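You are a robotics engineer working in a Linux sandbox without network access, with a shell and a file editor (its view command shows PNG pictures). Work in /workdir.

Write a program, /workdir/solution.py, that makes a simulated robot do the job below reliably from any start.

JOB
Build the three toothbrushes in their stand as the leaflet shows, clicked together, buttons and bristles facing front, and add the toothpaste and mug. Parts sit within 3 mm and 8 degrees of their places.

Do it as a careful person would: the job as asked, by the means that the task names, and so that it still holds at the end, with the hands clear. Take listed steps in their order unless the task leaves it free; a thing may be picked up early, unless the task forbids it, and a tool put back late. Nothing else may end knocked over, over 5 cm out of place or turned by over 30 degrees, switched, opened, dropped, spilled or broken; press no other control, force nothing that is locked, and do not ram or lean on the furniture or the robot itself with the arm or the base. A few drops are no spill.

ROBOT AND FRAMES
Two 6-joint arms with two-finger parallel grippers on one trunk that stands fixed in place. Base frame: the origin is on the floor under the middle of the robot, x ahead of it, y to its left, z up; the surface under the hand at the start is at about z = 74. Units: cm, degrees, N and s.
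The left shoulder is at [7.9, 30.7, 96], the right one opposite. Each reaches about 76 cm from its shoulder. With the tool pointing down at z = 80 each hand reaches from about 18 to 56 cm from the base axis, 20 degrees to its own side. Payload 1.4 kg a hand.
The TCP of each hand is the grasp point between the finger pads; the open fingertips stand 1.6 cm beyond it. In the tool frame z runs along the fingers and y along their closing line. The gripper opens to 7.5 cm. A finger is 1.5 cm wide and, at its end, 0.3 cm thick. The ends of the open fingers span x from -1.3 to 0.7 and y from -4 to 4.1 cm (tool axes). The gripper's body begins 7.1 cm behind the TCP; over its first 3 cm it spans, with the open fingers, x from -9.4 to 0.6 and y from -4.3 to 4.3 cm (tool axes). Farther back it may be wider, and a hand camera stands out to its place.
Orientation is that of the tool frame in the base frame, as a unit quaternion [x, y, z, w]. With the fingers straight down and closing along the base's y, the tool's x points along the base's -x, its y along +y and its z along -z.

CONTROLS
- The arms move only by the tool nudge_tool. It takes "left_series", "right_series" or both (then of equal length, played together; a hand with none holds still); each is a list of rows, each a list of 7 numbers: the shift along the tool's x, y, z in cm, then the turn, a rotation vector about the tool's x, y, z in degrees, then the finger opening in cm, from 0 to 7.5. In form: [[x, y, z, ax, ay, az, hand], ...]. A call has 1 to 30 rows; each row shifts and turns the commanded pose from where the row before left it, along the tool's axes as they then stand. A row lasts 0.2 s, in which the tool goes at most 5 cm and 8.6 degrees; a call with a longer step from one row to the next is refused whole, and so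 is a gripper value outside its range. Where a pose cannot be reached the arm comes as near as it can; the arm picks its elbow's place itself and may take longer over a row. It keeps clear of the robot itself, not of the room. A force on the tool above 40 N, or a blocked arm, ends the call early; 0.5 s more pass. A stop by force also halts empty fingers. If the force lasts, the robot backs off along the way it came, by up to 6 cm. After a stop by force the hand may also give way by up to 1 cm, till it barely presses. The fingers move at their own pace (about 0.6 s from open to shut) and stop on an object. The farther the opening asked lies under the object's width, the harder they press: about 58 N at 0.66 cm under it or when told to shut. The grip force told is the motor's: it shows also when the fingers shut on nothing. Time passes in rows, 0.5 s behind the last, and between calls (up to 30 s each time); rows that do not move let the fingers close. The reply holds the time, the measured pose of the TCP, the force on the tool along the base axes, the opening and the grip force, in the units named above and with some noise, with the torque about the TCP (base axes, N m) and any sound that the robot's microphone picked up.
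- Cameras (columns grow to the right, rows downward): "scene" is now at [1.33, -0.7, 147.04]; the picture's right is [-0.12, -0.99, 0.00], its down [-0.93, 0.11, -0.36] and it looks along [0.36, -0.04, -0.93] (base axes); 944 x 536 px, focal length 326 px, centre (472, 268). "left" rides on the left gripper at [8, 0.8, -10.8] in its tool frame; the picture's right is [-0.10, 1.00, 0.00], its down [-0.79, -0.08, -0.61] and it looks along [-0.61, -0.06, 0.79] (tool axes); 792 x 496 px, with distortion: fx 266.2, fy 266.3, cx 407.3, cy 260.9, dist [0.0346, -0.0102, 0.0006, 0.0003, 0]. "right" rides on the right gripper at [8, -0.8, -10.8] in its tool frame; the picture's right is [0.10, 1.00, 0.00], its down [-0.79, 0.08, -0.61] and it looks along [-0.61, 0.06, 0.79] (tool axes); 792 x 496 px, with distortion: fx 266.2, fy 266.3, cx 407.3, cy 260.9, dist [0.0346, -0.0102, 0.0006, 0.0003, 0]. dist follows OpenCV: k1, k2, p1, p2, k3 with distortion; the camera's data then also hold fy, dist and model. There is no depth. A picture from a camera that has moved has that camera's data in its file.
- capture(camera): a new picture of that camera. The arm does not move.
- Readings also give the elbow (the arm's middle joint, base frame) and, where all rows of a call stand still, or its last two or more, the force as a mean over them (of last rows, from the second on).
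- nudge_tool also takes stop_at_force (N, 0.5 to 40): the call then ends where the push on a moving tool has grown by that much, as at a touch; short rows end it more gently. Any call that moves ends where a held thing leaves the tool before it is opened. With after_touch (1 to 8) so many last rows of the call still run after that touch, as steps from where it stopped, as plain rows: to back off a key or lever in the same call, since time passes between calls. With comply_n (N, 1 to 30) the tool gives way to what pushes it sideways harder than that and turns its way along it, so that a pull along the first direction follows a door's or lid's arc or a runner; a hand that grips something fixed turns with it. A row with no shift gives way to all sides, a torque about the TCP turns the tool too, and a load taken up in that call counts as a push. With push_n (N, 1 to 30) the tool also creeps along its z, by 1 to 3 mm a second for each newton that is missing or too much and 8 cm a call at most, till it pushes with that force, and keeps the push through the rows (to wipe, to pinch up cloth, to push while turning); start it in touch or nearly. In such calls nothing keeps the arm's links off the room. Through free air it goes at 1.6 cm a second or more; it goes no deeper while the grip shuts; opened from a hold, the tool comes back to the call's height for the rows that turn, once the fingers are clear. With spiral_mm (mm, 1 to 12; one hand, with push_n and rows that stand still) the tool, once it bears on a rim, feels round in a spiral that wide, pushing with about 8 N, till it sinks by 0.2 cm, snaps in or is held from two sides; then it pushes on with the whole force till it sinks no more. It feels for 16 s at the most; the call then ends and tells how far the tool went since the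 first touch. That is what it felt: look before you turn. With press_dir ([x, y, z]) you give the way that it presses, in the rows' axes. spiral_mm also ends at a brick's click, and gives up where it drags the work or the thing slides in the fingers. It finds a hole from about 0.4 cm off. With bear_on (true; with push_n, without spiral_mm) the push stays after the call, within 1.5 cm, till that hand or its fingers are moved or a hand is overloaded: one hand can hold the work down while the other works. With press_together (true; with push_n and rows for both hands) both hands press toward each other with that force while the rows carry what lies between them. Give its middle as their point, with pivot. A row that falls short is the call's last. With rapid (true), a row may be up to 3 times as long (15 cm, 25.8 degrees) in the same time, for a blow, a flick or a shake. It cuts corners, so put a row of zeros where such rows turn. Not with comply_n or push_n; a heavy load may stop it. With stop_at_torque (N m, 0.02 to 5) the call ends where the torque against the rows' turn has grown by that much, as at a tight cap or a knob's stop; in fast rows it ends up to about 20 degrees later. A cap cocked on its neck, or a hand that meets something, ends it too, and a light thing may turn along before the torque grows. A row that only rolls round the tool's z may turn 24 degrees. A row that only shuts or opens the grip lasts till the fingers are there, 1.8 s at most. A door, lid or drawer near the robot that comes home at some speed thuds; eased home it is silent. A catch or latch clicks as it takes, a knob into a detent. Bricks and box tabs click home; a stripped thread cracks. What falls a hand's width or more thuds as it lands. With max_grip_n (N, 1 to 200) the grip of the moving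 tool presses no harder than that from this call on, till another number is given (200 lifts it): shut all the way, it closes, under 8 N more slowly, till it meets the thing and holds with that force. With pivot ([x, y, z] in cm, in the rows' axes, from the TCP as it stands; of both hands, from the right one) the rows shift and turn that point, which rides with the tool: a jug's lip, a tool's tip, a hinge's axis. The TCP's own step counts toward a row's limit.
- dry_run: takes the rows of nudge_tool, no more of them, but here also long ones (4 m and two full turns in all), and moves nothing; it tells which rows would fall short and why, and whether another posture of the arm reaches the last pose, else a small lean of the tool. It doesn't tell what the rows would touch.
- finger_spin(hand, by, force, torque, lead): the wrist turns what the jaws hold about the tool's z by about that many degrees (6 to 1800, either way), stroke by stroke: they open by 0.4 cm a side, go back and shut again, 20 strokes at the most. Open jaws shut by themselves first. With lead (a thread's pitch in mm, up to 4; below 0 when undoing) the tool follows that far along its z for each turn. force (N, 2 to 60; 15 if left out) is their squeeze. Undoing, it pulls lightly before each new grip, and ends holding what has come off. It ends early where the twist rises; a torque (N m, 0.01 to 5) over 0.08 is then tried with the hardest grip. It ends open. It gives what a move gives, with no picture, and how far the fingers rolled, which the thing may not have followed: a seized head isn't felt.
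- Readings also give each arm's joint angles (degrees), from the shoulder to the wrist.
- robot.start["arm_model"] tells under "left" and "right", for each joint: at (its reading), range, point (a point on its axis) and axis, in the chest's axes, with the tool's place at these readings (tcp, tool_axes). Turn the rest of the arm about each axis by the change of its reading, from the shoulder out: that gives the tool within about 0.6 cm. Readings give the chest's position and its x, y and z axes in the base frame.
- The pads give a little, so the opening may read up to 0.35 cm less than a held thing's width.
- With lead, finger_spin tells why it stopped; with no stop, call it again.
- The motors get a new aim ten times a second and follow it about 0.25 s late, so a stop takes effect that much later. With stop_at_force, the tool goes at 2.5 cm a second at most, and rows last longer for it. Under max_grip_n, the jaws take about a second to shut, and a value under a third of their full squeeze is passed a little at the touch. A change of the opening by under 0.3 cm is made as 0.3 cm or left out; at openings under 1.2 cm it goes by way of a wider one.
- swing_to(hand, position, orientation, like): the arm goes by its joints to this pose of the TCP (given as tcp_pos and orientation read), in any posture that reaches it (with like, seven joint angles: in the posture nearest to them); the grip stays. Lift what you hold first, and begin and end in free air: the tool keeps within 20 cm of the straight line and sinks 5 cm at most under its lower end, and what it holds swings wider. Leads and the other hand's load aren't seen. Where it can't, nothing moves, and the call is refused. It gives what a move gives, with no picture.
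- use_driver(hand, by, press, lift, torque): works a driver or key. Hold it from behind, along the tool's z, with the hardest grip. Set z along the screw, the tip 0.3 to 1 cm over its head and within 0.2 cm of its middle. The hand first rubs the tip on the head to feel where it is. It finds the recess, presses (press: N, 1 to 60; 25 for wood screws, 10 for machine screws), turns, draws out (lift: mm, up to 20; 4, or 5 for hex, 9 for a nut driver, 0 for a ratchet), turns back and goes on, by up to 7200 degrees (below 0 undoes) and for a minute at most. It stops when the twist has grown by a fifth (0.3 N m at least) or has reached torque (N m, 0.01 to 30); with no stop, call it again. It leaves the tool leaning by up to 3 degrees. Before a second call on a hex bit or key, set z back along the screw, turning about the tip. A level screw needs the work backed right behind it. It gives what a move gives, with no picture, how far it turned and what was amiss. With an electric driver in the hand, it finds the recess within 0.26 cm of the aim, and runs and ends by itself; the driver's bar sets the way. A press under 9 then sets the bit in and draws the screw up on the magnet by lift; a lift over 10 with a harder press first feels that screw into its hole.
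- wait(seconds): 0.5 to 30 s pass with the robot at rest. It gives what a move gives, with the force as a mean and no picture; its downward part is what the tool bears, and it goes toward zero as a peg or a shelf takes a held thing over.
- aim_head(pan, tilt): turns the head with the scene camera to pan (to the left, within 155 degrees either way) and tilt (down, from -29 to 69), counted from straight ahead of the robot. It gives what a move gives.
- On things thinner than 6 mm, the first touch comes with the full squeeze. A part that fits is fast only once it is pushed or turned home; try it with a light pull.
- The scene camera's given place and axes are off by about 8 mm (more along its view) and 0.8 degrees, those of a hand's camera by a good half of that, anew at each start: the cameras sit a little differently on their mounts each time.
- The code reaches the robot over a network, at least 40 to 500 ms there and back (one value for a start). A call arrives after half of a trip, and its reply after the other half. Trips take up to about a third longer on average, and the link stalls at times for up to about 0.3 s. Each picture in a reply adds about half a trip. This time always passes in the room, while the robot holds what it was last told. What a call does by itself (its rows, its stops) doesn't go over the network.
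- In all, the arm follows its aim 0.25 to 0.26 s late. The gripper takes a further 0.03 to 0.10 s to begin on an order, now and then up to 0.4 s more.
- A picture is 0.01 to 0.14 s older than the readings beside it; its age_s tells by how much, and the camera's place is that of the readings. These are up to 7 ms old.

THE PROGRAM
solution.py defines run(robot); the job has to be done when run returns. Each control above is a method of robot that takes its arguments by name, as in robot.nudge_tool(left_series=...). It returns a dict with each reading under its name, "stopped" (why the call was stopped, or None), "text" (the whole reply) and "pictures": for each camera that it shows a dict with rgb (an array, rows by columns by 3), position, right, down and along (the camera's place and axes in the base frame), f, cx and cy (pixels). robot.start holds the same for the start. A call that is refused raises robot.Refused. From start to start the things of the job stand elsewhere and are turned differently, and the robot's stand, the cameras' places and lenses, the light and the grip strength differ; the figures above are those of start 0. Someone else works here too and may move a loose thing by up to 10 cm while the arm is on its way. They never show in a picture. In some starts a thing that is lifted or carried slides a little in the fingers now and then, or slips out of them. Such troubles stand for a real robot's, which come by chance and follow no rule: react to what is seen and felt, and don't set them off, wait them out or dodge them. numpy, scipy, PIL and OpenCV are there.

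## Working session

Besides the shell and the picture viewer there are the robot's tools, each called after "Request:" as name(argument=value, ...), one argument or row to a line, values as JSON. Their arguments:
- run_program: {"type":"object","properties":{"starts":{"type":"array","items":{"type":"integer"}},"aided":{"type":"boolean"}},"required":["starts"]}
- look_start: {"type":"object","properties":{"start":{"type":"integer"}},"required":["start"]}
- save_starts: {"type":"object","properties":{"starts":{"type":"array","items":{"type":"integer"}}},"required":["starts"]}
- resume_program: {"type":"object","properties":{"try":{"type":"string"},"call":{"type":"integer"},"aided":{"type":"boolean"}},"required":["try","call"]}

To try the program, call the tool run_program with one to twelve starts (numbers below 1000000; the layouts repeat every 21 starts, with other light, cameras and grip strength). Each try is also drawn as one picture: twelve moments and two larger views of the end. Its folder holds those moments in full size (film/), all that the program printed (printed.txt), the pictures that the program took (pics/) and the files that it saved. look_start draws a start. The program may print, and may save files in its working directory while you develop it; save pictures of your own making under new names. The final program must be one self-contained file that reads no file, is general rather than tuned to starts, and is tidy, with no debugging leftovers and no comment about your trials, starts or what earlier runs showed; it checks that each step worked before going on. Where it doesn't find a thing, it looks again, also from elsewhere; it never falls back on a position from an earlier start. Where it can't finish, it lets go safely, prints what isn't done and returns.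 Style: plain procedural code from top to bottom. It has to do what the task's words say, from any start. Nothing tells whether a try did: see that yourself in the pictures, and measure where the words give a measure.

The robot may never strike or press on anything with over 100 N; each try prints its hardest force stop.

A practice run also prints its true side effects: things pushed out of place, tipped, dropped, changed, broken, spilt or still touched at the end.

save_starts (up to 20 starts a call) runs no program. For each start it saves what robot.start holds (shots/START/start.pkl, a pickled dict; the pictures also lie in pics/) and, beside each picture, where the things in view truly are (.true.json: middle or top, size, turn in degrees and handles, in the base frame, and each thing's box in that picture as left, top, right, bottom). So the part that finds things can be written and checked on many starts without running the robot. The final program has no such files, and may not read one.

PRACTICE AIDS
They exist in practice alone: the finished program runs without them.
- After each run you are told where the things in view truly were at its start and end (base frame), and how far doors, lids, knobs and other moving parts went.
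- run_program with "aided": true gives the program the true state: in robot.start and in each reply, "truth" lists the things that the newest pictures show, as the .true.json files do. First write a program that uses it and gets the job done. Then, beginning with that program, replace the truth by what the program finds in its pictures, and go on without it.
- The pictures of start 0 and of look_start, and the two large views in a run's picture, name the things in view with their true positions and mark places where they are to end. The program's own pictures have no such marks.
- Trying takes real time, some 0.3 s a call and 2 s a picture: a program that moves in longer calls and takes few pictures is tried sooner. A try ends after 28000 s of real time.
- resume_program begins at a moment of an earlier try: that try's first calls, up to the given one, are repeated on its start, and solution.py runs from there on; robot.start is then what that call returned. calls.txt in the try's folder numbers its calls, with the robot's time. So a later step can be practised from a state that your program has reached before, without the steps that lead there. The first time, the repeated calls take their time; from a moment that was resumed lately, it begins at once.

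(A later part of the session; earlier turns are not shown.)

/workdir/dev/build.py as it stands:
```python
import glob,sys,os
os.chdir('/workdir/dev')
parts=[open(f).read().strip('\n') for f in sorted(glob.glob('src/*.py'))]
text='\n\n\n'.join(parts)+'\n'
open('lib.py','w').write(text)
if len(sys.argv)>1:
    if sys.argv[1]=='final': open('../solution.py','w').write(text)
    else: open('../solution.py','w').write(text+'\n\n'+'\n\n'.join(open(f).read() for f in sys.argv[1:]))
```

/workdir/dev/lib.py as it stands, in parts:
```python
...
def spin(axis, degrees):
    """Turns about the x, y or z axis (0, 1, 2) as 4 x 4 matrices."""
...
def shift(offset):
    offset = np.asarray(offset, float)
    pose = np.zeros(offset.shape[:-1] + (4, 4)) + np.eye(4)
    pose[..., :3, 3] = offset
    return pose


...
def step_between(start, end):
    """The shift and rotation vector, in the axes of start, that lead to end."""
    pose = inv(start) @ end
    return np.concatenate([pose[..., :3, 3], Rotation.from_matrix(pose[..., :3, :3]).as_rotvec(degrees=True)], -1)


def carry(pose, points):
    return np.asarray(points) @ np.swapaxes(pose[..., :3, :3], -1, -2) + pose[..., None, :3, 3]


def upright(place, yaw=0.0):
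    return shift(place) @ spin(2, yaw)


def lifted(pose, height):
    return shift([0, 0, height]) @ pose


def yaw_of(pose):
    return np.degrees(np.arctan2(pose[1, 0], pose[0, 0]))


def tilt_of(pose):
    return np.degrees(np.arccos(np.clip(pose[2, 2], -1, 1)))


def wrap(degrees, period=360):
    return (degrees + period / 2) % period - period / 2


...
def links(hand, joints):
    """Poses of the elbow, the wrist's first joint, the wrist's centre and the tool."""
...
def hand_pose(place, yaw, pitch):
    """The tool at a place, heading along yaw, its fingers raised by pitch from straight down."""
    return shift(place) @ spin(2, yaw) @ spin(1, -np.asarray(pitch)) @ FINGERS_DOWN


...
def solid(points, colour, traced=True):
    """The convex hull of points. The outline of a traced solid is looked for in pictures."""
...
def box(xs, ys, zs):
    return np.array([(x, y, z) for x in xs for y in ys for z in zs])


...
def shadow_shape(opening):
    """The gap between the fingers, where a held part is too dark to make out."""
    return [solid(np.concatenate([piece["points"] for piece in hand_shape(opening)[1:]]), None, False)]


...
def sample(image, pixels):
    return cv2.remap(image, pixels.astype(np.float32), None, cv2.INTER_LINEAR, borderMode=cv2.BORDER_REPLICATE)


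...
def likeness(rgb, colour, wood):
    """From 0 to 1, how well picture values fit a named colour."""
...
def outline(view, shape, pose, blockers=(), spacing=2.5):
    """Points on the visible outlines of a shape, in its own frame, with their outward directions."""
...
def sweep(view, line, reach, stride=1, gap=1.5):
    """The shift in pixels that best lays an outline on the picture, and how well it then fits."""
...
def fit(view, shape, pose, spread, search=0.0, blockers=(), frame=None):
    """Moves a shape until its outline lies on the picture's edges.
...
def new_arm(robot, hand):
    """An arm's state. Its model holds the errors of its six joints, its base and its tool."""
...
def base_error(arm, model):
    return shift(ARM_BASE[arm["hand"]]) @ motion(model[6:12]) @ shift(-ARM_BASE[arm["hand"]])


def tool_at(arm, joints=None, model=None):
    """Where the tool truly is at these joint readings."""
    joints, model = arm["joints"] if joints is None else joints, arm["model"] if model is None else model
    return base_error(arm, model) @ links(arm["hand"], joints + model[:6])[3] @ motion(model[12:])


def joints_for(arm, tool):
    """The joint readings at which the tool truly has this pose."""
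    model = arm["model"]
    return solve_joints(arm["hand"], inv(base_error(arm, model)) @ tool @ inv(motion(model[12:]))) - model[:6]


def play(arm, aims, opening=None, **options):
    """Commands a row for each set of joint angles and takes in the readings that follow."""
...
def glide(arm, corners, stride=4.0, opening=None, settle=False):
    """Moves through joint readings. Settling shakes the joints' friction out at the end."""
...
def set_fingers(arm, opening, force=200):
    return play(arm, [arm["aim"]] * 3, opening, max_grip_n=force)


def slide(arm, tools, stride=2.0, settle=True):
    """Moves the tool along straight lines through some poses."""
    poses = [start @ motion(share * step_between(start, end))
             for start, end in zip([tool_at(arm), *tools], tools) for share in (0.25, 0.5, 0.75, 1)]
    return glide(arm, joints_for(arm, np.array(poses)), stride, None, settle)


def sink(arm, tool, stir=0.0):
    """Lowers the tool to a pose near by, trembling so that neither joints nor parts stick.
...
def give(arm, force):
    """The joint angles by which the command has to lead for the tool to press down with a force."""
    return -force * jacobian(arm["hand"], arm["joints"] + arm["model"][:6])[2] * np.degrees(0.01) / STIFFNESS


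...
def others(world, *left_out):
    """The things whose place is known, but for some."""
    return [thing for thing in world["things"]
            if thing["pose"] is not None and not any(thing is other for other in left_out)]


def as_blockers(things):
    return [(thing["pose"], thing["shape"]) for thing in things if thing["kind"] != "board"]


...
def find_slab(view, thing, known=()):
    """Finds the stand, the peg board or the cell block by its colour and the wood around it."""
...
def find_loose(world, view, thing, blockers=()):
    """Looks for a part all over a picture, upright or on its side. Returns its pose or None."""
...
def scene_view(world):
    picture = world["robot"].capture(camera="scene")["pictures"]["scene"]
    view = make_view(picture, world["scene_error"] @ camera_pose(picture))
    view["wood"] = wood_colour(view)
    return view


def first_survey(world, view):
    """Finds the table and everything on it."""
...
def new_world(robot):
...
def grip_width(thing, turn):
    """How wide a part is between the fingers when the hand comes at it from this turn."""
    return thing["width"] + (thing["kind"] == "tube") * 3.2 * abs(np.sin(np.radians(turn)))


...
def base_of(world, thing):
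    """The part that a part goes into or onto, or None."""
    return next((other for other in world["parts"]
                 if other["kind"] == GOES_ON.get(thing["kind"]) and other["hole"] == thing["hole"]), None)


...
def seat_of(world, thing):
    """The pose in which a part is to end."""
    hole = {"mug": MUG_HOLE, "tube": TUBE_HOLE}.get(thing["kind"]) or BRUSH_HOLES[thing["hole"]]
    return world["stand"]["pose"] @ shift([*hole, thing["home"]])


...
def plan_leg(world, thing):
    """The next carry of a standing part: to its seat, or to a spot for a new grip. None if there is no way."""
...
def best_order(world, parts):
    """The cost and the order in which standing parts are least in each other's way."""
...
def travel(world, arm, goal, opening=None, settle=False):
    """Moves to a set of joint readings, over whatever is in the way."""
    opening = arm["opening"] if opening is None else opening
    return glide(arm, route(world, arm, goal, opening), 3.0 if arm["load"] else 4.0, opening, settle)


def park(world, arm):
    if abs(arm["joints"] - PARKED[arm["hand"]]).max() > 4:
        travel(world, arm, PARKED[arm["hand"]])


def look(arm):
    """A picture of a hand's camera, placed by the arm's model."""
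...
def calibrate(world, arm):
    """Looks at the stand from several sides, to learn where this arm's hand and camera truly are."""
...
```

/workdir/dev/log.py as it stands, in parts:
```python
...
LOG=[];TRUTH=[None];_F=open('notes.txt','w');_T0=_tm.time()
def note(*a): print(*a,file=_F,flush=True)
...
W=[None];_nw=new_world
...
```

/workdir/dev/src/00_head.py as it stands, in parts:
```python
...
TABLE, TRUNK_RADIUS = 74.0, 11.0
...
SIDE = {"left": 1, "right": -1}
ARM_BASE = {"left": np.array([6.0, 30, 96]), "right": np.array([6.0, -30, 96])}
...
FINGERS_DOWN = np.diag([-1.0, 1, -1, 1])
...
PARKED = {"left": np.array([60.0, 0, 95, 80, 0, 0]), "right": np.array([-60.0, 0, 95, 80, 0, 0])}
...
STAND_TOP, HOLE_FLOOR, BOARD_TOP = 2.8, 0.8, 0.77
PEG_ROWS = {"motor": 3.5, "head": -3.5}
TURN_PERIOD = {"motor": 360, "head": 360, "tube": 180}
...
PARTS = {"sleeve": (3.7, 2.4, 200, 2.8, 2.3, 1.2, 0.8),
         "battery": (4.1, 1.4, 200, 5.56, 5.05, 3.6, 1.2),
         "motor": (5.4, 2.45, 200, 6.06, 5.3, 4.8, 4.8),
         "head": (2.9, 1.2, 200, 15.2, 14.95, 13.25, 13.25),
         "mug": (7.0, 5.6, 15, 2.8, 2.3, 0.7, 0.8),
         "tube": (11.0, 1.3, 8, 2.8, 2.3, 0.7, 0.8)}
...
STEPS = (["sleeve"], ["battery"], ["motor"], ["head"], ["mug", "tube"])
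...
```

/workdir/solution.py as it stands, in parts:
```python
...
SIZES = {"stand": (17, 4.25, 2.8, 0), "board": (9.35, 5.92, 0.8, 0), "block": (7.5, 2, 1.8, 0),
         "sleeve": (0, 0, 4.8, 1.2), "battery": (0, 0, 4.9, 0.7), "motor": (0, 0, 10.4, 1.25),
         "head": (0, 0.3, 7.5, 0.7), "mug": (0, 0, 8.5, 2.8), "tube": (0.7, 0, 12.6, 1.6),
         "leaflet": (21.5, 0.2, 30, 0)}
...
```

```bash
cd /workdir/dev; sed -i 's/"head": (2.9, 1.2/"head": (3.15, 1.2/' src/00_head.py
cat > src/75_survey.py <<'E'
# ---------------------------------------------------------------- keeping track of things

def arm_shape(arm):
    """A generous hull of an arm, as a blocker of the head's view."""
    elbow, knuckle, wrist, _ = base_error(arm, arm["model"]) @ links(arm["hand"], arm["joints"] + arm["model"][:6])
    cube, tool = box(*[(-5, 5)] * 3), tool_at(arm)
    spots = [ARM_BASE[arm["hand"]], elbow[:3, 3], knuckle[:3, 3], wrist[:3, 3], carry(tool, [[-4.4, 0, -10]])[0]]
    hulls = [np.r_[start + cube, end + cube] for start, end in zip(spots, spots[1:])]
    hulls.append(carry(tool, np.r_[box((-2, 2), (-5, 5), (2.5,)), box((-10, 12), (-6, 6), (-14, -7))]))
    return np.eye(4), [solid(points, None, False) for points in hulls]


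def move_slab(world, slab, pose):
    """Gives the stand or the board a new pose, along with the parts on it."""
    for thing in world["parts"]:
        if thing["pose"] is not None and thing[{"stand": "placed", "board": "pegged"}[slab["kind"]]]:
            thing["pose"] = pose @ inv(slab["pose"]) @ thing["pose"]
    slab["pose"] = pose


def gone(world, view, thing, blockers):
    """Whether the head's picture has a thing's place in plain view, and the thing isn't there."""
    whole = outline(view, thing["shape"], thing["pose"], (), 1.5)
    line = outline(view, thing["shape"], thing["pose"], [*blockers, *as_blockers(others(world, thing))], 1.5)
    if len(line["points"]) < max(8, 0.7 * len(whole["points"])):
        return False
    return sweep(view, line, 4, 1, 1.2)[1] < 0.22


def relocate(world, view, thing, blockers):
    """Looks for a part that isn't where it was."""
    pose = find_loose(world, view, thing, blockers)
    if pose is not None:
        thing.update(pose=pose, placed=False, pegged=False)
    return pose is not None


def survey(world):
    """Checks with the head's camera that everything is still in its place. Returns whether it is."""
    view, arms = scene_view(world), list(world["arms"].values())
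    blockers = [arm_shape(arm) for arm in arms]
    held = [arm["load"][0] for arm in arms if arm["load"]]
    lost = [thing for thing in others(world, world["leaflet"], *held)
            if not thing["placed"] and gone(world, view, thing, blockers)]
    if not lost:
        return True
    for arm in arms:
        park(world, arm)
    view, blockers = scene_view(world), [arm_shape(arm) for arm in arms]
    for thing in lost:
        if thing["kind"] in PARTS:
            if gone(world, view, thing, blockers):
                relocate(world, view, thing, blockers)
        elif (pose := find_slab(view, thing, others(world, thing, *world["parts"]))) is not None:
            if thing["kind"] == "block":
                thing["pose"] = pose
            else:
                turn = wrap(yaw_of(pose) - yaw_of(thing["pose"]), 180)
                move_slab(world, thing, upright(pose[:3, 3], yaw_of(thing["pose"]) + turn))
    return False


def search(world, missing):
    """Looks for parts whose place is unknown: with the head, then with the hands from several sides."""
    arms = list(world["arms"].values())
    for arm in arms:
        park(world, arm)
    view, blockers = scene_view(world), [arm_shape(arm) for arm in arms]
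    missing = [thing for thing in missing if not relocate(world, view, thing, blockers)]
    for arm in arms:
        for x, y, turn in ((46, 46, -35), (44, 2, 35), (30, 30, -75), (52, 22, 0)):
            if not missing:
                break
            side = SIDE[arm["hand"]]
            travel(world, arm, joints_for(arm, hand_pose([x, side * y, TABLE + 27], side * turn, 10)), 7.5)
            view = look(arm)
            missing = [thing for thing in missing if not relocate(world, view, thing, view["hand"])]
        park(world, arm)
E
cat > src/80_work.py <<'E'
# ---------------------------------------------------------------- taking a part

def see_part(world, view, thing, search):
    """Fits a part that stands or lies near its known pose to a hand's picture. Returns whether it is there."""
    blockers = [*view["hand"], *as_blockers(others(world, thing))]
    yaw = 0.01 if thing["kind"] not in TURN_PERIOD else 1.5 if thing["pegged"] or thing["placed"] else 8
    turns = (0, -12, 12) if yaw > 5 else (0,)
    spread = [search / 2, search / 2, 0.2, 0.3, 0.3, yaw]
    seen = max((fit(view, thing["shape"], thing["pose"] @ spin(2, turn), spread, search, blockers) for turn in turns),
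               key=lambda result: result["share"])
    if seen["share"] < 0.55 or not shows_colour(view, thing, seen):
        return False
    thing["pose"] = seen["pose"]
    return True


def shows_colour(view, thing, seen):
    """Whether a part's colour fills the outline that was fitted for it."""
    line = seen["line"]
    inner = (line["pixels"] - 3 * line["normals"])[line["colours"] == thing["colour"]]
    return len(inner) > 0 and likeness(sample(view["rgb"], inner[None]), thing["colour"], view["wood"]).mean() > 0.3


def see_board(world, view):
    """Sharpens the board's turn, which its parts share."""
    board = world["board"]
    seen = fit(view, board["shape"], board["pose"], [0.7, 0.7, 0.2, 0.3, 0.3, 2], 1.5,
               [*view["hand"], *as_blockers(others(world, board))])
    if seen["share"] > 0.5 and seen["count"] > 50:
        board["pose"] = upright([*seen["pose"][:2, 3], TABLE], yaw_of(seen["pose"]))
        for thing in world["parts"]:
            if thing["pegged"] and thing["pose"] is not None:
                pegs = [board["pose"] @ shift([x, y, BOARD_TOP]) for x in (-6.5, 0, 6.5) for y in PEG_ROWS.values()]
                peg = min(pegs, key=lambda pose: norm(pose[:3, 3] - thing["pose"][:3, 3]))
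                thing["pose"] = peg @ spin(2, 180 * round((yaw_of(thing["pose"]) - yaw_of(peg)) / 180))


def see_load(arm, view, blockers=()):
    """Measures how a part sits in the hand. Returns its pose in the tool frame, or None if it isn't there."""
    thing, held = arm["load"]
    if arm["width"] < 0.4:
        return None
    blockers = [*view["hand"], (view["tool"], shadow_shape(arm["width"])), *blockers]
    frame = view["tool"] @ held @ shift([0, 0, thing["grip"]]) @ spin(2, yaw_of(inv(held) @ spin(2, 0) @ FINGERS_DOWN))
    yaw = 1.5 if thing["kind"] in TURN_PERIOD else 0.01
    firm, loose = (fit(view, thing["shape"], view["tool"] @ held, spread, search, blockers, frame) for spread, search in
                   (([0.06, 0.1, 0.08, 0.8, 0.4, yaw], 0.3), ([0.15, 0.1, 0.7, 0.8, 4, 3 * yaw], 1.5)))
    seen = loose if loose["share"] > firm["share"] + 0.12 else firm
    return inv(view["tool"]) @ (seen["pose"] if seen["share"] > 0.4 else view["tool"] @ held)


def take(world, thing, leg):
    """Grips a part and lifts it. Returns whether it is in the hand."""
    arm, expected = leg["arm"], thing["pose"]
    travel(world, arm, joints_for(arm, expected @ leg["clear"]), leg["opening"])
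    view = look(arm)
    if thing["pegged"]:
        see_board(world, view)
    if not see_part(world, view, thing, 2.0):
        if not relocate(world, view, thing, view["hand"]):
            thing["pose"] = None
        return False
    if norm(thing["pose"][:3, 3] - expected[:3, 3]) > 2:
        return False
    way = [thing["pose"] @ leg["clear"]]
    for _ in range(3):
        slide(arm, [*way, thing["pose"] @ leg["tool"]])
        view, way = look(arm), []
        there = see_part(world, view, thing, 0.6)
        miss = step_between(thing["pose"] @ leg["tool"], view["tool"])
        if not there or (norm(miss[:3]) < 0.25 and norm(miss[3:]) < 3):
            break
    if there:
        set_fingers(arm, 0, thing["force"])
        if abs(arm["width"] + 0.1 - grip_width(thing, leg["turn"])) < 0.45:
            held = inv(view["tool"]) @ thing["pose"]
            arm["load"] = (thing, shift([0, -carry(held, [[0, 0, thing["grip"]]])[0, 1], 0]) @ held)
            thing["pegged"] = False
            slide(arm, [lifted(tool_at(arm), 2.5)], 1.0, False)
            held = see_load(arm, look(arm))
            if held is not None:
                arm["load"] = (thing, held)
                return True
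            thing["pose"] = None
    let_go(arm, leg)
    return False


def let_go(arm, leg):
    """Opens the fingers and draws the hand clear of the part."""
    play(arm, [arm["aim"]] * 3, leg["opening"])
    arm["load"] = None
    slide(arm, [tool_at(arm) @ inv(leg["tool"]) @ leg["clear"]], 1.5, False)


# ---------------------------------------------------------------- putting a part in its place

def see_seat(world, arm, view):
    """Where the held part's seat is as a hand's picture shows it, by the stand and the part below; or None."""
    thing, held = arm["load"]
    stand, base = world["stand"], base_of(world, thing)
    blockers = [*view["hand"], (view["tool"] @ held, thing["shape"])]
    seen = fit(view, stand["shape"], stand["pose"], [0.3, 0.3, 0.2, 0.3, 0.3, 0.4], 1.0,
               [*blockers, *as_blockers(others(world, thing, stand))], view["tool"])
    if seen["share"] < 0.55:
        return None
    move_slab(world, stand, seen["pose"])
    seat = seat_of(world, thing)
    if base is not None:
        pose = seat_of(world, base)
        seen = fit(view, base["shape"], pose, [0.07, 0.07, 0.04, 0.4, 0.4, 1], 0.3,
                   [*blockers, *as_blockers(others(world, thing, base))], pose @ shift([0, 0, HOLE_FLOOR - base["home"]]))
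        if seen["share"] > 0.6:
            top = [0, 0, thing["rim"] - base["home"], 1]
            seat = shift(((seen["pose"] - pose) @ top)[:3]) @ seat
    return seat


def foot_over(arm, seat):
    """The held part's foot beside its seat's axis (x, y) and over the table (z)."""
    thing, held = arm["load"]
    return (inv(seat) @ tool_at(arm) @ held)[:3, 3] + [0, 0, thing["home"]]


def tool_for(arm, seat, height):
    """The tool's pose that has the held part's foot on its seat's axis at a height over the table."""
    thing, held = arm["load"]
    return seat @ shift([0, 0, height - thing["home"]]) @ inv(held)


def line_up(world, arm, turn):
    """Brings the held part close over its seat. Returns the seat's pose, or None if part or stand are gone."""
    thing = arm["load"][0]
    for number in range(4):
        view = look(arm)
        held = see_load(arm, view, as_blockers(other for other in world["parts"] if other["placed"]))
        if held is None:
            return None
        if number == 0 or norm((held - arm["load"][1])[:3, 3]) > 0.3:
            arm["load"] = (thing, held)
        seat = see_seat(world, arm, view)
        if seat is None:
            return None
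        seat = seat @ turn
        foot = foot_over(arm, seat)
        if number == 3 or (number and norm(foot[:2]) < 0.13 and foot[2] < thing["rim"] + 0.9):
            return seat
        slide(arm, [tool_for(arm, seat, thing["rim"] + 0.55)])


def press_home(arm, seat):
    """Pushes the held part straight down, harder each time, until it snaps in. Returns whether it did."""
    thing = arm["load"][0]
    start, home = arm["aim"], joints_for(arm, tool_for(arm, seat, thing["home"])) + arm["lag"]
    aims = [start + min(force / 12, 1) * (home - start) + give(arm, force) for force in range(0, 44, 2)]
    for top in (8, 11, 13, 15, 17, 19, 21):
        first = 1 if top == 8 else 5
        reply = play(arm, [*aims[first:top + 1], aims[top], *aims[top:3:-2], aims[4]])
        if "snap" in reply["text"] or reply["stopped"]:
            break
    if not reply["stopped"]:
        play(arm, np.linspace(arm["aim"], home if "snap" in reply["text"] else start, 7)[1:])
    return "snap" in reply["text"]


def insert(world, thing, leg):
    """Carries the held part to its seat and puts it in. Returns whether it is home."""
    arm = leg["arm"]
    travel(world, arm, joints_for(arm, tool_for(arm, seat_of(world, thing) @ leg["spin"], thing["rim"] + 2)), settle=True)
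    for stir in (0, 0.2, 0.3, 0.4, 0.5):
        seat = line_up(world, arm, leg["spin"])
        if seat is None:
            return False
        sink(arm, tool_for(arm, seat, thing["inside"] - 0.45), stir)
        foot = foot_over(arm, seat)
        if foot[2] < thing["inside"] and norm(foot[:2]) < 0.4:
            if thing["kind"] in PEG_ROWS:
                if press_home(arm, seat):
                    return True
            else:
                sink(arm, shift([*(seat[:2, :2] @ foot[:2] / 2), 0]) @ tool_for(arm, seat, thing["release"]))
                if foot_over(arm, seat)[2] < thing["release"] + 0.55:
                    return True
        slide(arm, [tool_for(arm, seat, thing["rim"] + 1.8)], 1.0)
    return False


def set_down(world, arm, spot):
    """Stands the held part on the table."""
    thing, held = arm["load"]
    travel(world, arm, joints_for(arm, lifted(spot, 2.0) @ inv(held)), settle=True)
    held = see_load(arm, look(arm))
    if held is None:
        return False
    slide(arm, [lifted(spot, 0.6) @ inv(held)])
    sink(arm, lifted(spot, -0.25) @ inv(held))
    pose = tool_at(arm) @ held
    thing["pose"] = upright([*pose[:2, 3], TABLE], yaw_of(pose))
    return True


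def do_leg(world, thing, leg):
    """Takes a part and brings it to its seat or to a spot on the table."""
    arm, stand = leg["arm"], world["stand"]
    for other in world["arms"].values():
        if other is not arm:
            park(world, other)
    if not take(world, thing, leg):
        return
    survey(world)
    if leg["spot"] is not None:
        down = set_down(world, arm, leg["spot"])
    else:
        thing["placed"] = False
        down = insert(world, thing, leg)
        move_slab(world, stand, upright([*stand["pose"][:2, 3], TABLE], yaw_of(stand["pose"])))
        if down:
            thing.update(placed=True, pose=seat_of(world, thing) @ leg["spin"])
        elif arm["width"] > 0.4:
            back = upright([*thing["pose"][:2, 3], TABLE], yaw_of(thing["pose"]))
            down = set_down(world, arm, back)
    let_go(arm, leg)
    if not down:
        thing["pose"] = None
E
cat > src/90_run.py <<'E'
# ---------------------------------------------------------------- the job

def run(robot):
    world = new_world(robot)
    world["arms"] = {hand: new_arm(robot, hand) for hand in SIDE}
    for hand, arm in world["arms"].items():
        glide(arm, [PARKED[hand]])
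    robot.aim_head(pan=0, tilt=55)
    first_survey(world, scene_view(world))
    for arm in world["arms"].values():
        calibrate(world, arm)
        park(world, arm)
    for kinds in STEPS:
        while True:
            survey(world)
            todo = [thing for thing in world["parts"] if thing["kind"] in kinds and not thing["placed"] and thing["tries"] < 6
                    and (base_of(world, thing) or dict(placed=True))["placed"]]
            missing = [thing for thing in world["parts"] if thing["pose"] is None and thing["tries"] < 6]
            if missing:
                search(world, missing)
                for thing in missing:
                    thing["tries"] += 3 * (thing["pose"] is None)
            if not todo:
                break
            for thing in todo:
                if thing["pose"] is not None and tilt_of(thing["pose"]) > 45:
                    thing["tries"] = 9
            todo = [thing for thing in todo if thing["pose"] is not None and thing["tries"] < 6]
            if not todo:
                continue
            thing = best_order(world, todo)[1][0]
            leg = plan_leg(world, thing)
            thing["tries"] += 1 if leg else 9
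            if leg:
                do_leg(world, thing, leg)
    for arm in world["arms"].values():
        park(world, arm)
    print("not done:", [(thing["kind"], thing["colour"]) for thing in world["parts"] if not thing["placed"]])
E
python3 - <<'E'
from lib import *
held=inv(hand_pose([0,0,4],40,30))
print(yaw_of(inv(held)@FINGERS_DOWN), yaw_of(inv(hand_pose([0,0,4],-130,62))@np.eye(4)))
E
```

```text
40.00000000000001 68.49886221486933
```

```bash
cd /workdir/dev; python3 - <<'E'
s=open('src/80_work.py').read()
s=s.replace("spin(2, yaw_of(inv(held) @ spin(2, 0) @ FINGERS_DOWN))","spin(2, yaw_of(inv(held) @ spin(2, 90)) - 90)")
open('src/80_work.py','w').write(s)
E
cat > hooks.py <<'E'
# ---- development hooks
NAMES={'sleeve':'battery sleeve','battery':'toothbrush battery','motor':'motor unit','head':'brush head','tube':'toothpaste tube','mug':'tooth mug'}
TS=[None]
def tr(kind,p):
    T=TRUTH[0] or [];s=[t for t in T if t['name']=='toothbrush stand'];c=[t for t in T if t['name']==NAMES[kind]]
    if s: TS[0]=upright([*s[0]['centre'][:2],74],s[0]['yaw'])
    if not c or TS[0] is None or p is None: return ''
    S=W[0]['stand']['pose'];p=TS[0]@inv(upright([*S[:2,3],74],yaw_of(S)))@p;mid=carry(p,[[0,0,SIZES[kind][2]/2]])[0]
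    t=min(c,key=lambda t:norm(t['centre']-mid))
    return f"|true {t['centre']-mid} z{t['foot_top_z'][0]} t{t['tilt']}"+(f" y{wrap(t['yaw']-yaw_of(p),TURN_PERIOD[kind]):.0f}" if kind in TURN_PERIOD else '')
def nm(t): return t['kind']+'.'+t.get('hole',t['colour'])[0]
def sh(k=1): return ' '.join(f"{f['share']:.2f}" for f in LOG[-1]['fits'][-k:])
def hook(name,after=None,before=None):
    f=globals()[name]
    def g(*a,**k):
        b=before(*a) if before else None;r=f(*a,**k)
        if after: after(r,b,*a)
        return r
    globals()[name]=g
R=lambda:W[0]['robot']
hook('do_leg',lambda r,b,w,t,l:note('  END placed',t['placed']),lambda w,t,l:note('==',nm(t),l['arm']['hand'],'turn',l['turn'],'pitch',l['pitch'],f"cost {l['cost']:.1f}",'relay '+str(l['spot'][:2,3]) if l['spot'] is not None else '','call',R().n))
hook('see_part',lambda r,b,w,v,t,s:note('  see',R().n,r,sh(),step_between(b,t['pose'])[[0,1,2,5]],tr(t['kind'],t['pose'])),lambda w,v,t,s:t['pose'])
hook('see_board',lambda r,b,w,v:note('  board',sh(),step_between(b,w['board']['pose'])[[0,1,5]]),lambda w,v:w['board']['pose'])
def _sl(r,b,a,v,*_):
    t,h=a['load']
    if r is None: return note('  LOAD GONE',R().n,a['width']) 
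    F=upright([0,0,0],yaw_of(v['tool']@FINGERS_DOWN))[:3,:3].T
    note('  load',R().n,'w',a['width'],sh(2),'foot',F@(v['tool']@r-v['tool']@h)[:3,3],'rot',F@(v['tool']@h)[:3,:3]@step_between(h,r)[3:],tr(t['kind'],v['tool']@r))
hook('see_load',_sl)
hook('see_seat',lambda r,b,w,a,v:note('  seat',sh(1+(base_of(w,a['load'][0]) is not None)),None if r is None else f"stand {(w['stand']['pose']-b)[:3,3]} base {(r-seat_of(w,a['load'][0]))[:2,3]} foot {foot_over(a,r)-[0,0,a['load'][0]['rim']]}"),lambda w,a,v:w['stand']['pose'])
hook('sink',lambda r,b,a,t,*s:note('  SINK',R().n,*s,'short',(tool_at(a)-t)[:3,3]))
hook('press_home',lambda r,b,a,s:note('  PRESS',r,'calls',R().n-b,'foot',foot_over(a,s)),lambda a,s:R().n)
hook('relocate',lambda r,b,w,v,t,*_:note('  RELOCATE',R().n,nm(t),r,None if t['pose'] is None else f"{t['pose'][:3,3]} tilt {tilt_of(t['pose']):.0f}",tr(t['kind'],t['pose'])))
hook('gone',lambda r,b,w,v,t,*_:r and note('  GONE',R().n,nm(t)))
hook('search',None,lambda w,m:note('  SEARCH',[nm(t) for t in m]))
hook('take',lambda r,b,w,t,l:r or note('  TAKE FAILED width',l['arm']['width']))
hook('calibrate',lambda r,b,w,a:note('calibrated',a['hand'],r,len(a['sights']),R().n))
_run2=run
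def run(robot):
    _run2(robot)
    if TRUTH[0]:
        r=robot.capture(camera='scene');TRUTH[0]=r['truth']
        for t in W[0]['parts']: note('FINAL',nm(t),t['placed'],tr(t['kind'],seat_of(W[0],t)))
E
python3 build.py log.py hooks.py; python3 -m pyflakes ../solution.py 2>/dev/null | head
```

```text
(no output)
```

Request:
run_program(
  starts=[44,46],
  aided=true,
)

```text
start 44: the program ran to its end; ended at 2639 s after 986 calls; force stops 0; side effects: none; picture: runs/014_start44/film.png
truly, at the start (base frame, cm): toothbrush stand middle [66.7, -3.8, 75.4], turned -102.0 degrees; battery sleeve middle [41.2, -0.6, 76.4], turned 58.0 degrees; toothbrush battery middle [54.6, -1.7, 76.5], turned 159.0 degrees; battery sleeve middle [50.0, 28.1, 76.4], turned -124.0 degrees; toothbrush battery middle [47.8, 22.2, 76.5], turned 39.0 degrees; battery sleeve middle [46.6, 4.8, 76.4], turned 142.0 degrees; toothbrush battery middle [53.3, 7.2, 76.5], turned -148.0 degrees; toothpaste tube middle [38.7, 35.7, 80.3], turned -140.0 degrees; tooth mug middle [59.6, 20.5, 78.2], turned -93.0 degrees; motor unit middle [49.7, -21.8, 80.0], turned -108.0 degrees; brush head middle [40.9, -25.8, 78.5], turned -108.0 degrees; motor unit middle [47.7, -28.0, 80.0], turned -108.0 degrees; brush head middle [44.9, -13.4, 78.5], turned -108.0 degrees; motor unit middle [51.8, -15.7, 80.0], turned -108.0 degrees; brush head middle [42.9, -19.6, 78.5], turned -108.0 degrees; peg board middle [46.4, -20.7, 75.3], turned -108.0 degrees
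truly, at the end (base frame, cm): toothbrush stand middle [66.7, -3.8, 75.4], turned -102.0 degrees; battery sleeve middle [70.0, 9.2, 77.2], turned 94.0 degrees; battery sleeve middle [68.6, 3.1, 77.2], turned -147.0 degrees; battery sleeve middle [67.4, -3.0, 77.2], turned 122.0 degrees; toothpaste tube middle [36.6, -6.8, 80.3], turned -173.0 degrees; tooth mug middle [64.0, -16.1, 79.0], turned -129.0 degrees; motor unit middle [70.0, 9.2, 84.0], turned -101.0 degrees; brush head middle [40.5, -26.4, 78.5], turned -118.0 degrees; motor unit middle [68.6, 3.1, 84.0], turned -99.0 degrees; brush head middle [45.1, -13.9, 78.5], turned -107.0 degrees; motor unit middle [67.4, -3.0, 84.0], turned -105.0 degrees; brush head middle [43.2, -20.1, 78.5], turned -106.0 degrees
not done: [('head', 'teal'), ('head', 'purple'), ('head', 'orange'), ('tube', 'blue')]

start 46: the program ran to its end; ended at 1455 s after 596 calls; force stops 0; side effects: none; picture: runs/014_start46/film.png
truly, at the start (base frame, cm): toothbrush stand middle [47.1, -2.4, 75.4], turned 90.0 degrees; battery sleeve middle [24.1, 2.5, 76.4], turned 127.0 degrees; toothbrush battery middle [49.6, 46.2, 76.5], turned 149.0 degrees; battery sleeve middle [55.0, -1.4, 76.4], turned -4.0 degrees; toothbrush battery middle [32.1, -17.0, 76.5], turned 63.0 degrees; battery sleeve middle [30.9, 26.3, 76.4], turned -86.0 degrees; toothbrush battery middle [37.2, 10.9, 76.5], turned 168.0 degrees; toothpaste tube middle [55.9, 33.8, 80.3], turned 47.0 degrees; tooth mug middle [49.6, 22.4, 78.2], turned 54.0 degrees; motor unit middle [55.9, -33.2, 80.0], turned -87.0 degrees; brush head middle [49.1, -40.1, 78.5], turned -87.0 degrees; motor unit middle [56.3, -39.7, 80.0], turned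 -87.0 degrees; brush head middle [48.3, -27.1, 78.5], turned -87.0 degrees; motor unit middle [55.5, -26.7, 80.0], turned -87.0 degrees; brush head middle [48.7, -33.6, 78.5], turned -87.0 degrees; cell block middle [31.0, 12.0, 74.9], turned -90.0 degrees
truly, at the end (base frame, cm): toothbrush stand middle [47.1, -2.4, 75.4], turned 90.0 degrees; battery sleeve middle [46.9, -15.9, 77.2], turned 76.0 degrees; battery sleeve middle [46.8, -9.6, 77.2], turned -14.0 degrees; battery sleeve middle [46.8, -3.3, 77.2], turned -104.0 degrees; toothpaste tube middle [46.7, 3.0, 81.1], turned -81.0 degrees; tooth mug middle [47.2, 10.1, 79.0], turned 36.0 degrees; motor unit middle [46.9, -15.9, 84.0], turned 94.0 degrees; brush head middle [47.1, -15.9, 91.1], turned 91.0 degrees; motor unit middle [46.8, -9.6, 84.0], turned 92.0 degrees; brush head middle [47.0, -9.6, 91.1], turned 91.0 degrees; motor unit middle [46.8, -3.3, 84.0], turned 112.0 degrees; brush head middle [41.1, -2.6, 74.7], turned -102.0 degrees
not done: [('head', 'orange')]
```

```bash
cd /workdir/runs; cut -c1-175 014_start46/notes.txt | sed 's/  */ /g' | head -150
```

```text
calibrated left True 7 18
calibrated right True 7 33
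== sleeve.t right turn 75 pitch 30 cost 2.0 call 35
 see 37 True 0.96 [-0.18 0.13 -0.07 -0. ] |true [ 0.2 -0.32 0.07] z74.0 t0
 see 39 True 0.90 [ 0.07 -0.1 0.06 -0. ] |true [ 0.15 -0.2 0.01] z74.0 t0
 load 42 w 2.3 1.00 1.00 foot [-0.02 -0.02 0.01] rot [-0.34 0.21 0. ] |true [ 0.06 -0.19 -0.06] z76.2 t1
 load 45 w 2.3 0.97 0.97 foot [-0.01 -0.01 0.01] rot [-0.05 0.02 -0. ] |true [ 0.04 0. -0. ] z79.0 t1
 seat 0.96 stand [ 0.07 -0.09 0. ] base [0. 0.] foot [ 0.08 -0.24 2.27]
 load 47 w 2.3 0.97 0.97 foot [ 0.05 -0.01 -0.02] rot [-0.16 -0.05 0. ] |true [ 0.05 -0.01 0.04] z77.3 t0
 seat 0.95 stand [-0.01 -0.03 -0.03] base [0. 0.] foot [0.01 0.08 0.48]
 SINK 48 0 short [0.01 0.12 0.13]
 SINK 49 short [-0.07 0.03 0.15]
 END placed True
== sleeve.p left turn -15 pitch 30 cost 1.9 call 52
 see 55 True 0.82 [0.24 0.11 0.03 0. ] |true [-0.11 -0.22 -0.03] z74.0 t0
 see 57 True 0.72 [-0.08 0.03 0.08 0. ] |true [-0.05 -0.27 -0.11] z74.0 t0
 see 59 True 0.70 [-0. 0.05 0.03 0. ] |true [-0.05 -0.32 -0.13] z74.0 t0
 see 61 True 0.70 [-0.01 0.02 0.02 -0. ] |true [-0.05 -0.35 -0.16] z74.0 t0
 load 64 w 2.3 0.96 0.96 foot [-0.01 -0. 0. ] rot [ 0.16 0.14 -0. ] |true [-0.08 -0.29 -0.23] z75.6 t1
 load 67 w 2.3 0.99 0.99 foot [-0.02 -0.01 0.02] rot [-0.23 -0.07 -0. ] |true [ 0.03 -0.16 -0.17] z79.9 t1
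 seat 0.98 stand [0.11 0.08 0.11] base [0. 0.] foot [-0.46 -0.19 3.16]
 load 69 w 2.3 0.90 0.94 foot [ 0.04 0.01 -0.03] rot [0.23 0.14 0. ] |true [ 0.01 -0.22 -0.14] z77.0 t0
 seat 0.97 stand [ 0.05 0.1 -0.04] base [0. 0.] foot [-0.04 0.18 0.3 ]
 load 71 w 2.3 0.82 0.90 foot [ 0.03 0. -0.03] rot [0.05 0.16 0. ] |true [ 0.1 -0.09 -0.14] z76.9 t0
 seat 0.98 stand [ 0. -0.02 -0. ] base [0. 0.] foot [0.12 0.09 0.18]
 load 73 w 2.3 0.93 0.97 foot [ 0.04 0.01 -0.03] rot [0.14 0.11 0. ] |true [ 0.17 0. -0.18] z77.2 t0
 seat 0.97 stand [-0.02 -0.04 0.03] base [0. 0.] foot [-0.04 -0.07 0.5 ]
 SINK 74 0 short [0.14 0.04 0.86]
 load 76 w 2.3 0.93 0.97 foot [ 0.03 0. -0.03] rot [0.1 0.16 0. ] |true [ 0.11 -0.08 -0.15] z77.5 t0
 seat 0.98 stand [ 0.02 -0. 0.01] base [0. 0.] foot [0.08 0.21 0.74]
 load 78 w 2.28 0.97 0.97 foot [ 0.03 0. -0.02] rot [0.07 0.09 0. ] |true [ 0.14 -0.03 -0.09] z77.6 t1
 seat 0.97 stand [-0.07 -0.05 -0.02] base [0. 0.] foot [-0.13 -0.05 0.81]
 load 80 w 2.28 0.93 0.93 foot [ 0.02 -0. -0.02] rot [-0.05 0.14 0. ] |true [-0.09 -0.16 -0.2 ] z77.1 t0
 seat 0.96 stand [0.13 0.14 0.06] base [0. 0.] foot [-0.06 0.05 0.34]
 SINK 82 0.2 short [ 0.23 -0.3 0.86]
 load 84 w 2.28 0.92 0.92 foot [ 0.02 -0. -0.01] rot [ 0.02 0.05 -0. ] |true [ 0.17 -0.04 -0.15] z78.2 t1
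 seat 0.97 stand [-0.03 -0.05 -0.03] base [0. 0.] foot [0.5 0.13 1.42]
 load 86 w 2.28 0.94 0.97 foot [ 0.02 -0. -0.02] rot [-0.19 0.2 0. ] |true [ 0.08 -0.06 -0.17] z77.2 t0
 seat 0.98 stand [-0.02 0.01 -0.02] base [0. 0.] foot [-0.04 0.15 0.48]
 load 88 w 2.28 0.86 0.91 foot [ 0.01 -0.01 -0.01] rot [-0.14 0.2 -0. ] |true [ 0.13 -0.09 -0.14] z76.9 t1
 seat 0.97 stand [-0. -0. 0.01] base [0. 0.] foot [0.09 0. 0.14]
 SINK 90 0.3 short [ 0.3 -0.59 0.88]
 load 92 w 2.28 0.94 0.94 foot [ 0. -0. -0.01] rot [-0.08 0.11 0. ] |true [ 0.17 -0.08 -0.12] z78.1 t1
 seat 0.98 stand [-0.03 -0.03 -0.02] base [0. 0.] foot [0.53 0.25 1.32]
 load 94 w 2.28 0.94 0.96 foot [ 0.02 -0. -0.02] rot [-0.21 0.17 -0. ] |true [ 0.08 -0.12 -0.07] z77.2 t1
 seat 0.97 stand [0.02 0.03 0. ] base [0. 0.] foot [-0.11 0.1 0.48]
 load 96 w 2.28 0.92 0.94 foot [ 0.02 -0. -0.01] rot [-0.09 0.14 -0. ] |true [ 0.14 -0.06 -0.09] z77.4 t1
 seat 0.98 stand [-0.02 -0.03 -0. ] base [0. 0.] foot [-0.02 -0.21 0.6 ]
 load 98 w 2.28 0.87 0.90 foot [ 0.01 -0.01 -0.01] rot [-0.16 0.21 -0. ] |true [ 0.12 0.02 -0.2 ] z77.0 t0
 seat 0.97 stand [-0.04 -0.04 0.05] base [0. 0.] foot [0.11 0.15 0.26]
 SINK 100 0.4 short [ 0.54 -0.42 0.93]
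 load 102 w 2.28 0.94 0.94 foot [-0.01 -0.01 -0. ] rot [-0.15 0.16 0. ] |true [ 0. -0.09 -0.07] z78.4 t0
 seat 0.98 stand [ 0.06 0.06 -0.05] base [0. 0.] foot [0.14 0.37 1.58]
 load 104 w 2.28 0.83 0.90 foot [-0.05 -0.01 -0.01] rot [-0.3 0.52 0. ] |true [ 0.15 -0.15 -0.12] z76.8 t0
 seat 0.97 stand [0.02 0.04 0.03] base [0. 0.] foot [0.19 0.13 0. ]
 load 106 w 2.28 0.90 0.94 foot [ 0.01 0.01 -0.01] rot [0.18 0.06 0. ] |true [ 0.18 -0.02 -0.09] z77.6 t1
 seat 0.97 stand [-0.05 -0.05 -0.03] base [0. 0.] foot [-0.06 -0.21 0.8 ]
 load 108 w 2.28 0.90 0.93 foot [ 0.03 -0. -0.02] rot [-0.13 0.12 0. ] |true [ 0.06 0.01 -0.15] z77.0 t1
 seat 0.98 stand [-0.02 -0.05 0.03] base [0. 0.] foot [0.15 0.13 0.24]
 SINK 110 0.5 short [ 0.12 0.13 -0.05]
 SINK 111 short [0.01 0.06 0.13]
 END placed True
== sleeve.o left turn -15 pitch 20 cost 2.0 call 114
 see 116 True 0.99 [-0.08 0.11 0. -0. ] |true [ 0.17 -0.32 -0. ] z74.0 t0
 see 118 True 0.94 [-0.04 0.01 0.01 -0. ] |true [ 0.2 -0.32 -0.01] z74.0 t0
 load 121 w 2.24 1.00 1.00 foot [-0.04 -0.02 0.01] rot [-0.16 0.36 0. ] |true [ 0.18 -0.35 -0.06] z76.3 t0
 load 124 w 2.24 0.97 0.97 foot [-0.01 0.01 -0.01] rot [0.19 0.14 0. ] |true [ 0.06 -0.11 -0.08] z79.2 t0
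 seat 0.99 stand [-0.03 0. 0.03] base [0. 0.] foot [-0.09 0.11 2.45]
 load 126 w 2.24 0.99 1.00 foot [ 0.05 0. -0.03] rot [-0.09 0. -0. ] |true [-0.02 -0.09 -0.1 ] z77.1 t1
 seat 0.98 stand [0.05 0.04 0.03] base [0. 0.] foot [-0.02 0.17 0.37]
 load 128 w 2.24 0.97 0.99 foot [ 0.03 -0. -0.02] rot [-0.17 0.03 -0. ] |true [ 0.05 -0.01 -0.05] z77.7 t1
 seat 0.99 stand [-0.05 -0.05 -0.01] base [0. 0.] foot [-0.05 -0.21 0.91]
 load 130 w 2.24 1.00 0.98 foot [ 0.06 -0.01 -0.04] rot [-0.1 0. -0. ] |true [-0.04 -0.16 -0.06] z77.3 t1
 seat 0.98 stand [ 0.04 0.09 -0.02] base [0. 0.] foot [-0.01 0.04 0.56]
 SINK 131 0 short [ 0.07 -0.05 0.8 ]
 load 133 w 2.24 0.99 0.99 foot [ 0.05 -0.01 -0.03] rot [-0.16 0.01 -0. ] |true [ 0.01 0.02 -0.04] z77.7 t1
 seat 0.99 stand [ 0.01 -0.06 0.02] base [0. 0.] foot [-0.1 -0.09 0.88]
 load 135 w 2.24 0.96 0.95 foot [ 0.02 -0. -0.03] rot [-0.02 0.17 0. ] |true [ 0.01 -0. -0.01] z77.5 t0
 seat 0.97 stand [-0.03 -0.03 -0. ] base [0. 0.] foot [0.14 0.08 0.68]
 load 137 w 2.24 1.00 1.00 foot [ 0.01 0. -0.01] rot [0.1 0.14 0. ] |true [-0.01 -0.07 -0.04] z77.5 t1
 seat 0.99 stand [0.07 0.07 0.01] base [0. 0.] foot [-0.22 0.04 0.69]
 load 139 w 2.24 0.96 0.95 foot [ 0.02 -0.01 -0.03] rot [-0.06 0.19 0. ] |true [0.09 0.03 0.01] z77.6 t1
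 seat 0.98 stand [-0.07 -0.07 -0.01] base [0. 0.] foot [ 0.14 -0.18 0.77]
 SINK 141 0.2 short [ 0.06 -0.01 -0.27]
 SINK 142 short [-0.05 0.04 -0.29]
 END placed True
== battery.t right turn 30 pitch 20 cost 0.0 call 146
 see 149 True 0.97 [-0.08 0.08 -0.09 0. ] |true [ 0.33 -0.14 0.14] z74.0 t0
 see 151 True 0.90 [ 0.1 -0.1 -0.01 0. ] |true [ 0.23 -0.04 0.15] z74.0 t0
 see 153 True 0.96 [-0.03 0.06 -0. -0. ] |true [ 0.26 -0.1 0.15] z74.0 t0
 load 156 w 1.26 1.00 1.00 foot [-0.05 0.02 0.1 ] rot [ 0.29 0.1 -0. ] |true [ 0.27 -0.08 0.03] z76.1 t1
 load 159 w 1.26 0.98 0.98 foot [-0.07 -0.02 0.04] rot [-0.3 0.2 -0. ] |true [ 0.24 -0.1 -0.01] z82.1 t0
 seat 1.00 0.93 stand [-0.15 0. -0.01] base [ 0.01 -0.01] foot [-0.03 0.1 2.6 ]
 load 161 w 1.26 0.96 0.96 foot [-0.01 -0.01 0.02] rot [-0.05 -0.14 0. ] |true [0.09 0.05 0.05] z80.0 t0
 seat 0.99 0.77 stand [ 0.08 -0.15 -0.01] base [0. 0.01] foot [-0.03 0.03 0.43]
 SINK 162 0 short [0.19 0.14 0.15]
 SINK 163 short [0.11 0.06 0.2 ]
 END placed True
== battery.p right turn 45 pitch 20 cost 0.0 call 166
 see 168 True 0.96 [-0.08 0.07 -0.03 0. ] |true [ 0.14 -0.34 0.08] z74.0 t0
 see 170 True 0.93 [ 0.1 0.02 -0.01 0. ] |true [ 0.04 -0.36 0.1 ] z74.0 t0
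 see 172 True 0.97 [-0.1 0.03 0.02 0. ] |true [ 0.14 -0.39 0.08] z74.0 t0
 load 175 w 1.24 0.97 0.97 foot [-0.05 0.06 0.05] rot [ 0.9 -0.11 -0.01] |true [ 0.13 -0.24 0.03] z75.6 t1
 load 178 w 1.24 0.98 0.97 foot [-0.06 -0.01 0.05] rot [-0.02 -0. -0. ] |true [ 0.13 -0.11 0.08] z82.0 t0
 seat 1.00 0.90 stand [-0.06 0.11 -0.02] base [ 0.04 -0. ] foot [-0.01 0.21 2.52]
 load 180 w 1.24 0.94 0.93 foot [-0.03 -0.02 0.02] rot [-0.36 -0. -0. ] |true [ 0.06 -0.03 -0.04] z80.1 t0
 seat 0.99 0.80 stand [-0.01 0.05 0.02] base [ 0.04 -0. ] foot [-0.2 -0.03 0.6 ]
 load 182 w 1.24 0.95 0.96 foot [-0.03 -0.03 0.02] rot [-0.46 0.01 0. ] |true [ 0.08 -0.01 0. ] z80.1 t1
 seat 0.98 0.77 stand [ 0.02 -0.03 -0.03] base [0.04 0.01] foot [0.14 0. 0.59]
 load 184 w 1.24 0.98 0.99 foot [-0.03 -0.03 0.02] rot [-0.52 0.01 -0. ] |true [0.16 0.04 0. ] z80.0 t0
 seat 0.98 0.82 stand [-0.01 -0.01 -0.02] base [0.04 0. ] foot [ 0.08 -0.05 0.52]
 SINK 185 0 short [ 0.01 -0.13 0.08]
 SINK 186 short [ 0.05 -0.13 0.22]
 END placed True
== battery.o left turn 15 pitch 20 cost 0.0 call 189
 see 192 True 0.97 [-0.08 -0.06 0.06 0. ] |true [-0.1 -0.21 -0.01] z74.0 t0
 see 194 True 0.97 [-0.02 0.14 -0.03 0. ] |true [-0.08 -0.34 0.02] z74.0 t0
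 load 197 w 1.26 1.00 1.00 foot [ 0.02 -0. 0.01] rot [ 0.15 -0.22 -0. ] |true [-0.13 -0.32 0.02] z75.7 t1
 load 201 w 1.24 0.90 0.98 foot [ 0.22 -0.02 -0.09] rot [ 0.02 -1.55 0. ] |true [-0.27 -0.01 0.08] z82.4 t4
 seat 0.98 0.90 stand [0.23 0.09 0.04] base [-0.04 -0.04] foot [-0.33 0.03 2.78]
 load 203 w 1.24 0.94 0.94 foot [ 0.03 0.01 -0.04] rot [-0.32 -0.1 -0. ] |true [-0.06 0.17 0.17] z80.3 t2
 seat 0.98 0.84 stand [-0.05 -0.07 0.02] base [-0.03 -0.03] foot [ 0.1 -0.04 0.7 ]
 SINK 204 0 short [ 0.06 -0.04 0.04]
 SINK 205 short [-0.03 0.05 -0.2 ]
 END placed True
== motor.o right turn 15 pitch 30 cost 1.4 call 209
 board 0.96 [-0.12 0.18 0.14]
 see 212 True 0.88 [-0.19 -0. 0.04 -0.42] |true [ 0.29 0.01 -0.01] z74.8 t0 y0
 see 214 True 0.88 [ 0.12 -0.04 0.04 0.49] |true [ 0.31 0.12 -0.05] z74.8 t0 y-0
 see 216 True 0.90 [ 0.01 0.01 -0.03 -0.03] |true [ 0.29 0.12 -0.01] z74.8 t0 y-0
 load 219 w 2.34 0.99 1.00 foot [-0.06 0. 0.04] rot [0.01 0.3 0.57] |true [ 0.27 0.13 -0.1 ] z76.4 t1 y0
 load 223 w 2.32 0.93 0.91 foot [-0.03 0.04 0.01] rot [ 0.49 0.14 -0.84] |true [ 0.27 0.09 -0.02] z82.7 t0 y1
 seat 1.00 0.89 stand [-0.24 -0.01 0. ] base [0.05 0.06] foot [-0.16 -0.44 2.66]
 load 225 w 2.32 0.95 0.95 foot [-0.01 0.01 0. ] rot [ 0.11 0.14 -0.45] |true [ 0.04 -0.04 -0.06] z80.2 t0 y1
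 seat 1.00 0.92 stand [-0.03 0.07 -0.01] base [0.04 0.05] foot [-0.27 0.17 0.21]
 load 227 w 2.32 0.97 0.95 foot [-0. 0.01 0. ] rot [ 0.1 0.09 -0.54] |true [-0.02 0.11 -0.04] z80.8 t0 y1
 seat 1.00 0.81 stand [ 0.02 -0.07 0.03] base [0.05 0.06] foot [ 0.33 -0.08 0.76]
 load 229 w 2.32 0.94 0.91 foot [ 0. 0.02 -0. ] rot [ 0.2 0.07 -0.69] |true [ 0.03 -0. -0.07] z80.3 t0 y2
 seat 1.00 0.90 stand [-0.01 0.02 -0.04] base [0.05 0.04] foot [-0.16 0.1 0.32]
 SINK 230 0 short [0.17 0.08 0.8 ]
 load 232 w 2.32 0.99 0.90 foot [-0. 0.02 0.01] rot [ 0.31 0.03 -0.48] |true [ 0.02 0.02 -0.09] z80.9 t1 y1
 seat 1.00 0.77 stand [-0.01 0.02 0. ] base [0.06 0.06] foot [-0.11 0.24 0.94]
 load 234 w 2.32 0.96 0.96 foot [-0.02 -0. 0. ] rot [-0.05 0.22 -0.11] |true [ 0.02 0.11 -0.07] z80.4 t0 y2
 seat 0.99 0.77 stand [ 0.06 -0.04 0.06] base [0.06 0.06] foot [ 0.1 -0.05 0.45]
 SINK 236 0.2 short [0.12 0.15 0.78]
 load 238 w 2.32 0.97 0.96 foot [-0.02 0.01 0.02] rot [ 0.06 0.24 -0.16] |true [ 0.11 0.01 -0.04] z81.6 t0 y2
 seat 1.00 0.81 stand [-0.07 0.04 -0.05] base [0.06 0.06] foot [-0.04 -0.08 1.68]
 load 240 w 2.32 0.95 0.91 foot [-0.01 0. 0. ] rot [ 0.03 0.19 -0.18] |true [ 0.02 0.15 -0.13] z80.1 t1 y2
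 seat 1.00 0.91 stand [ 0.04 -0.06 0.02] base [0.05 0.07] foot [-0.04 0.04 0.15]
 SINK 242 0.3 short [-0.07 0.04 0.16]
```

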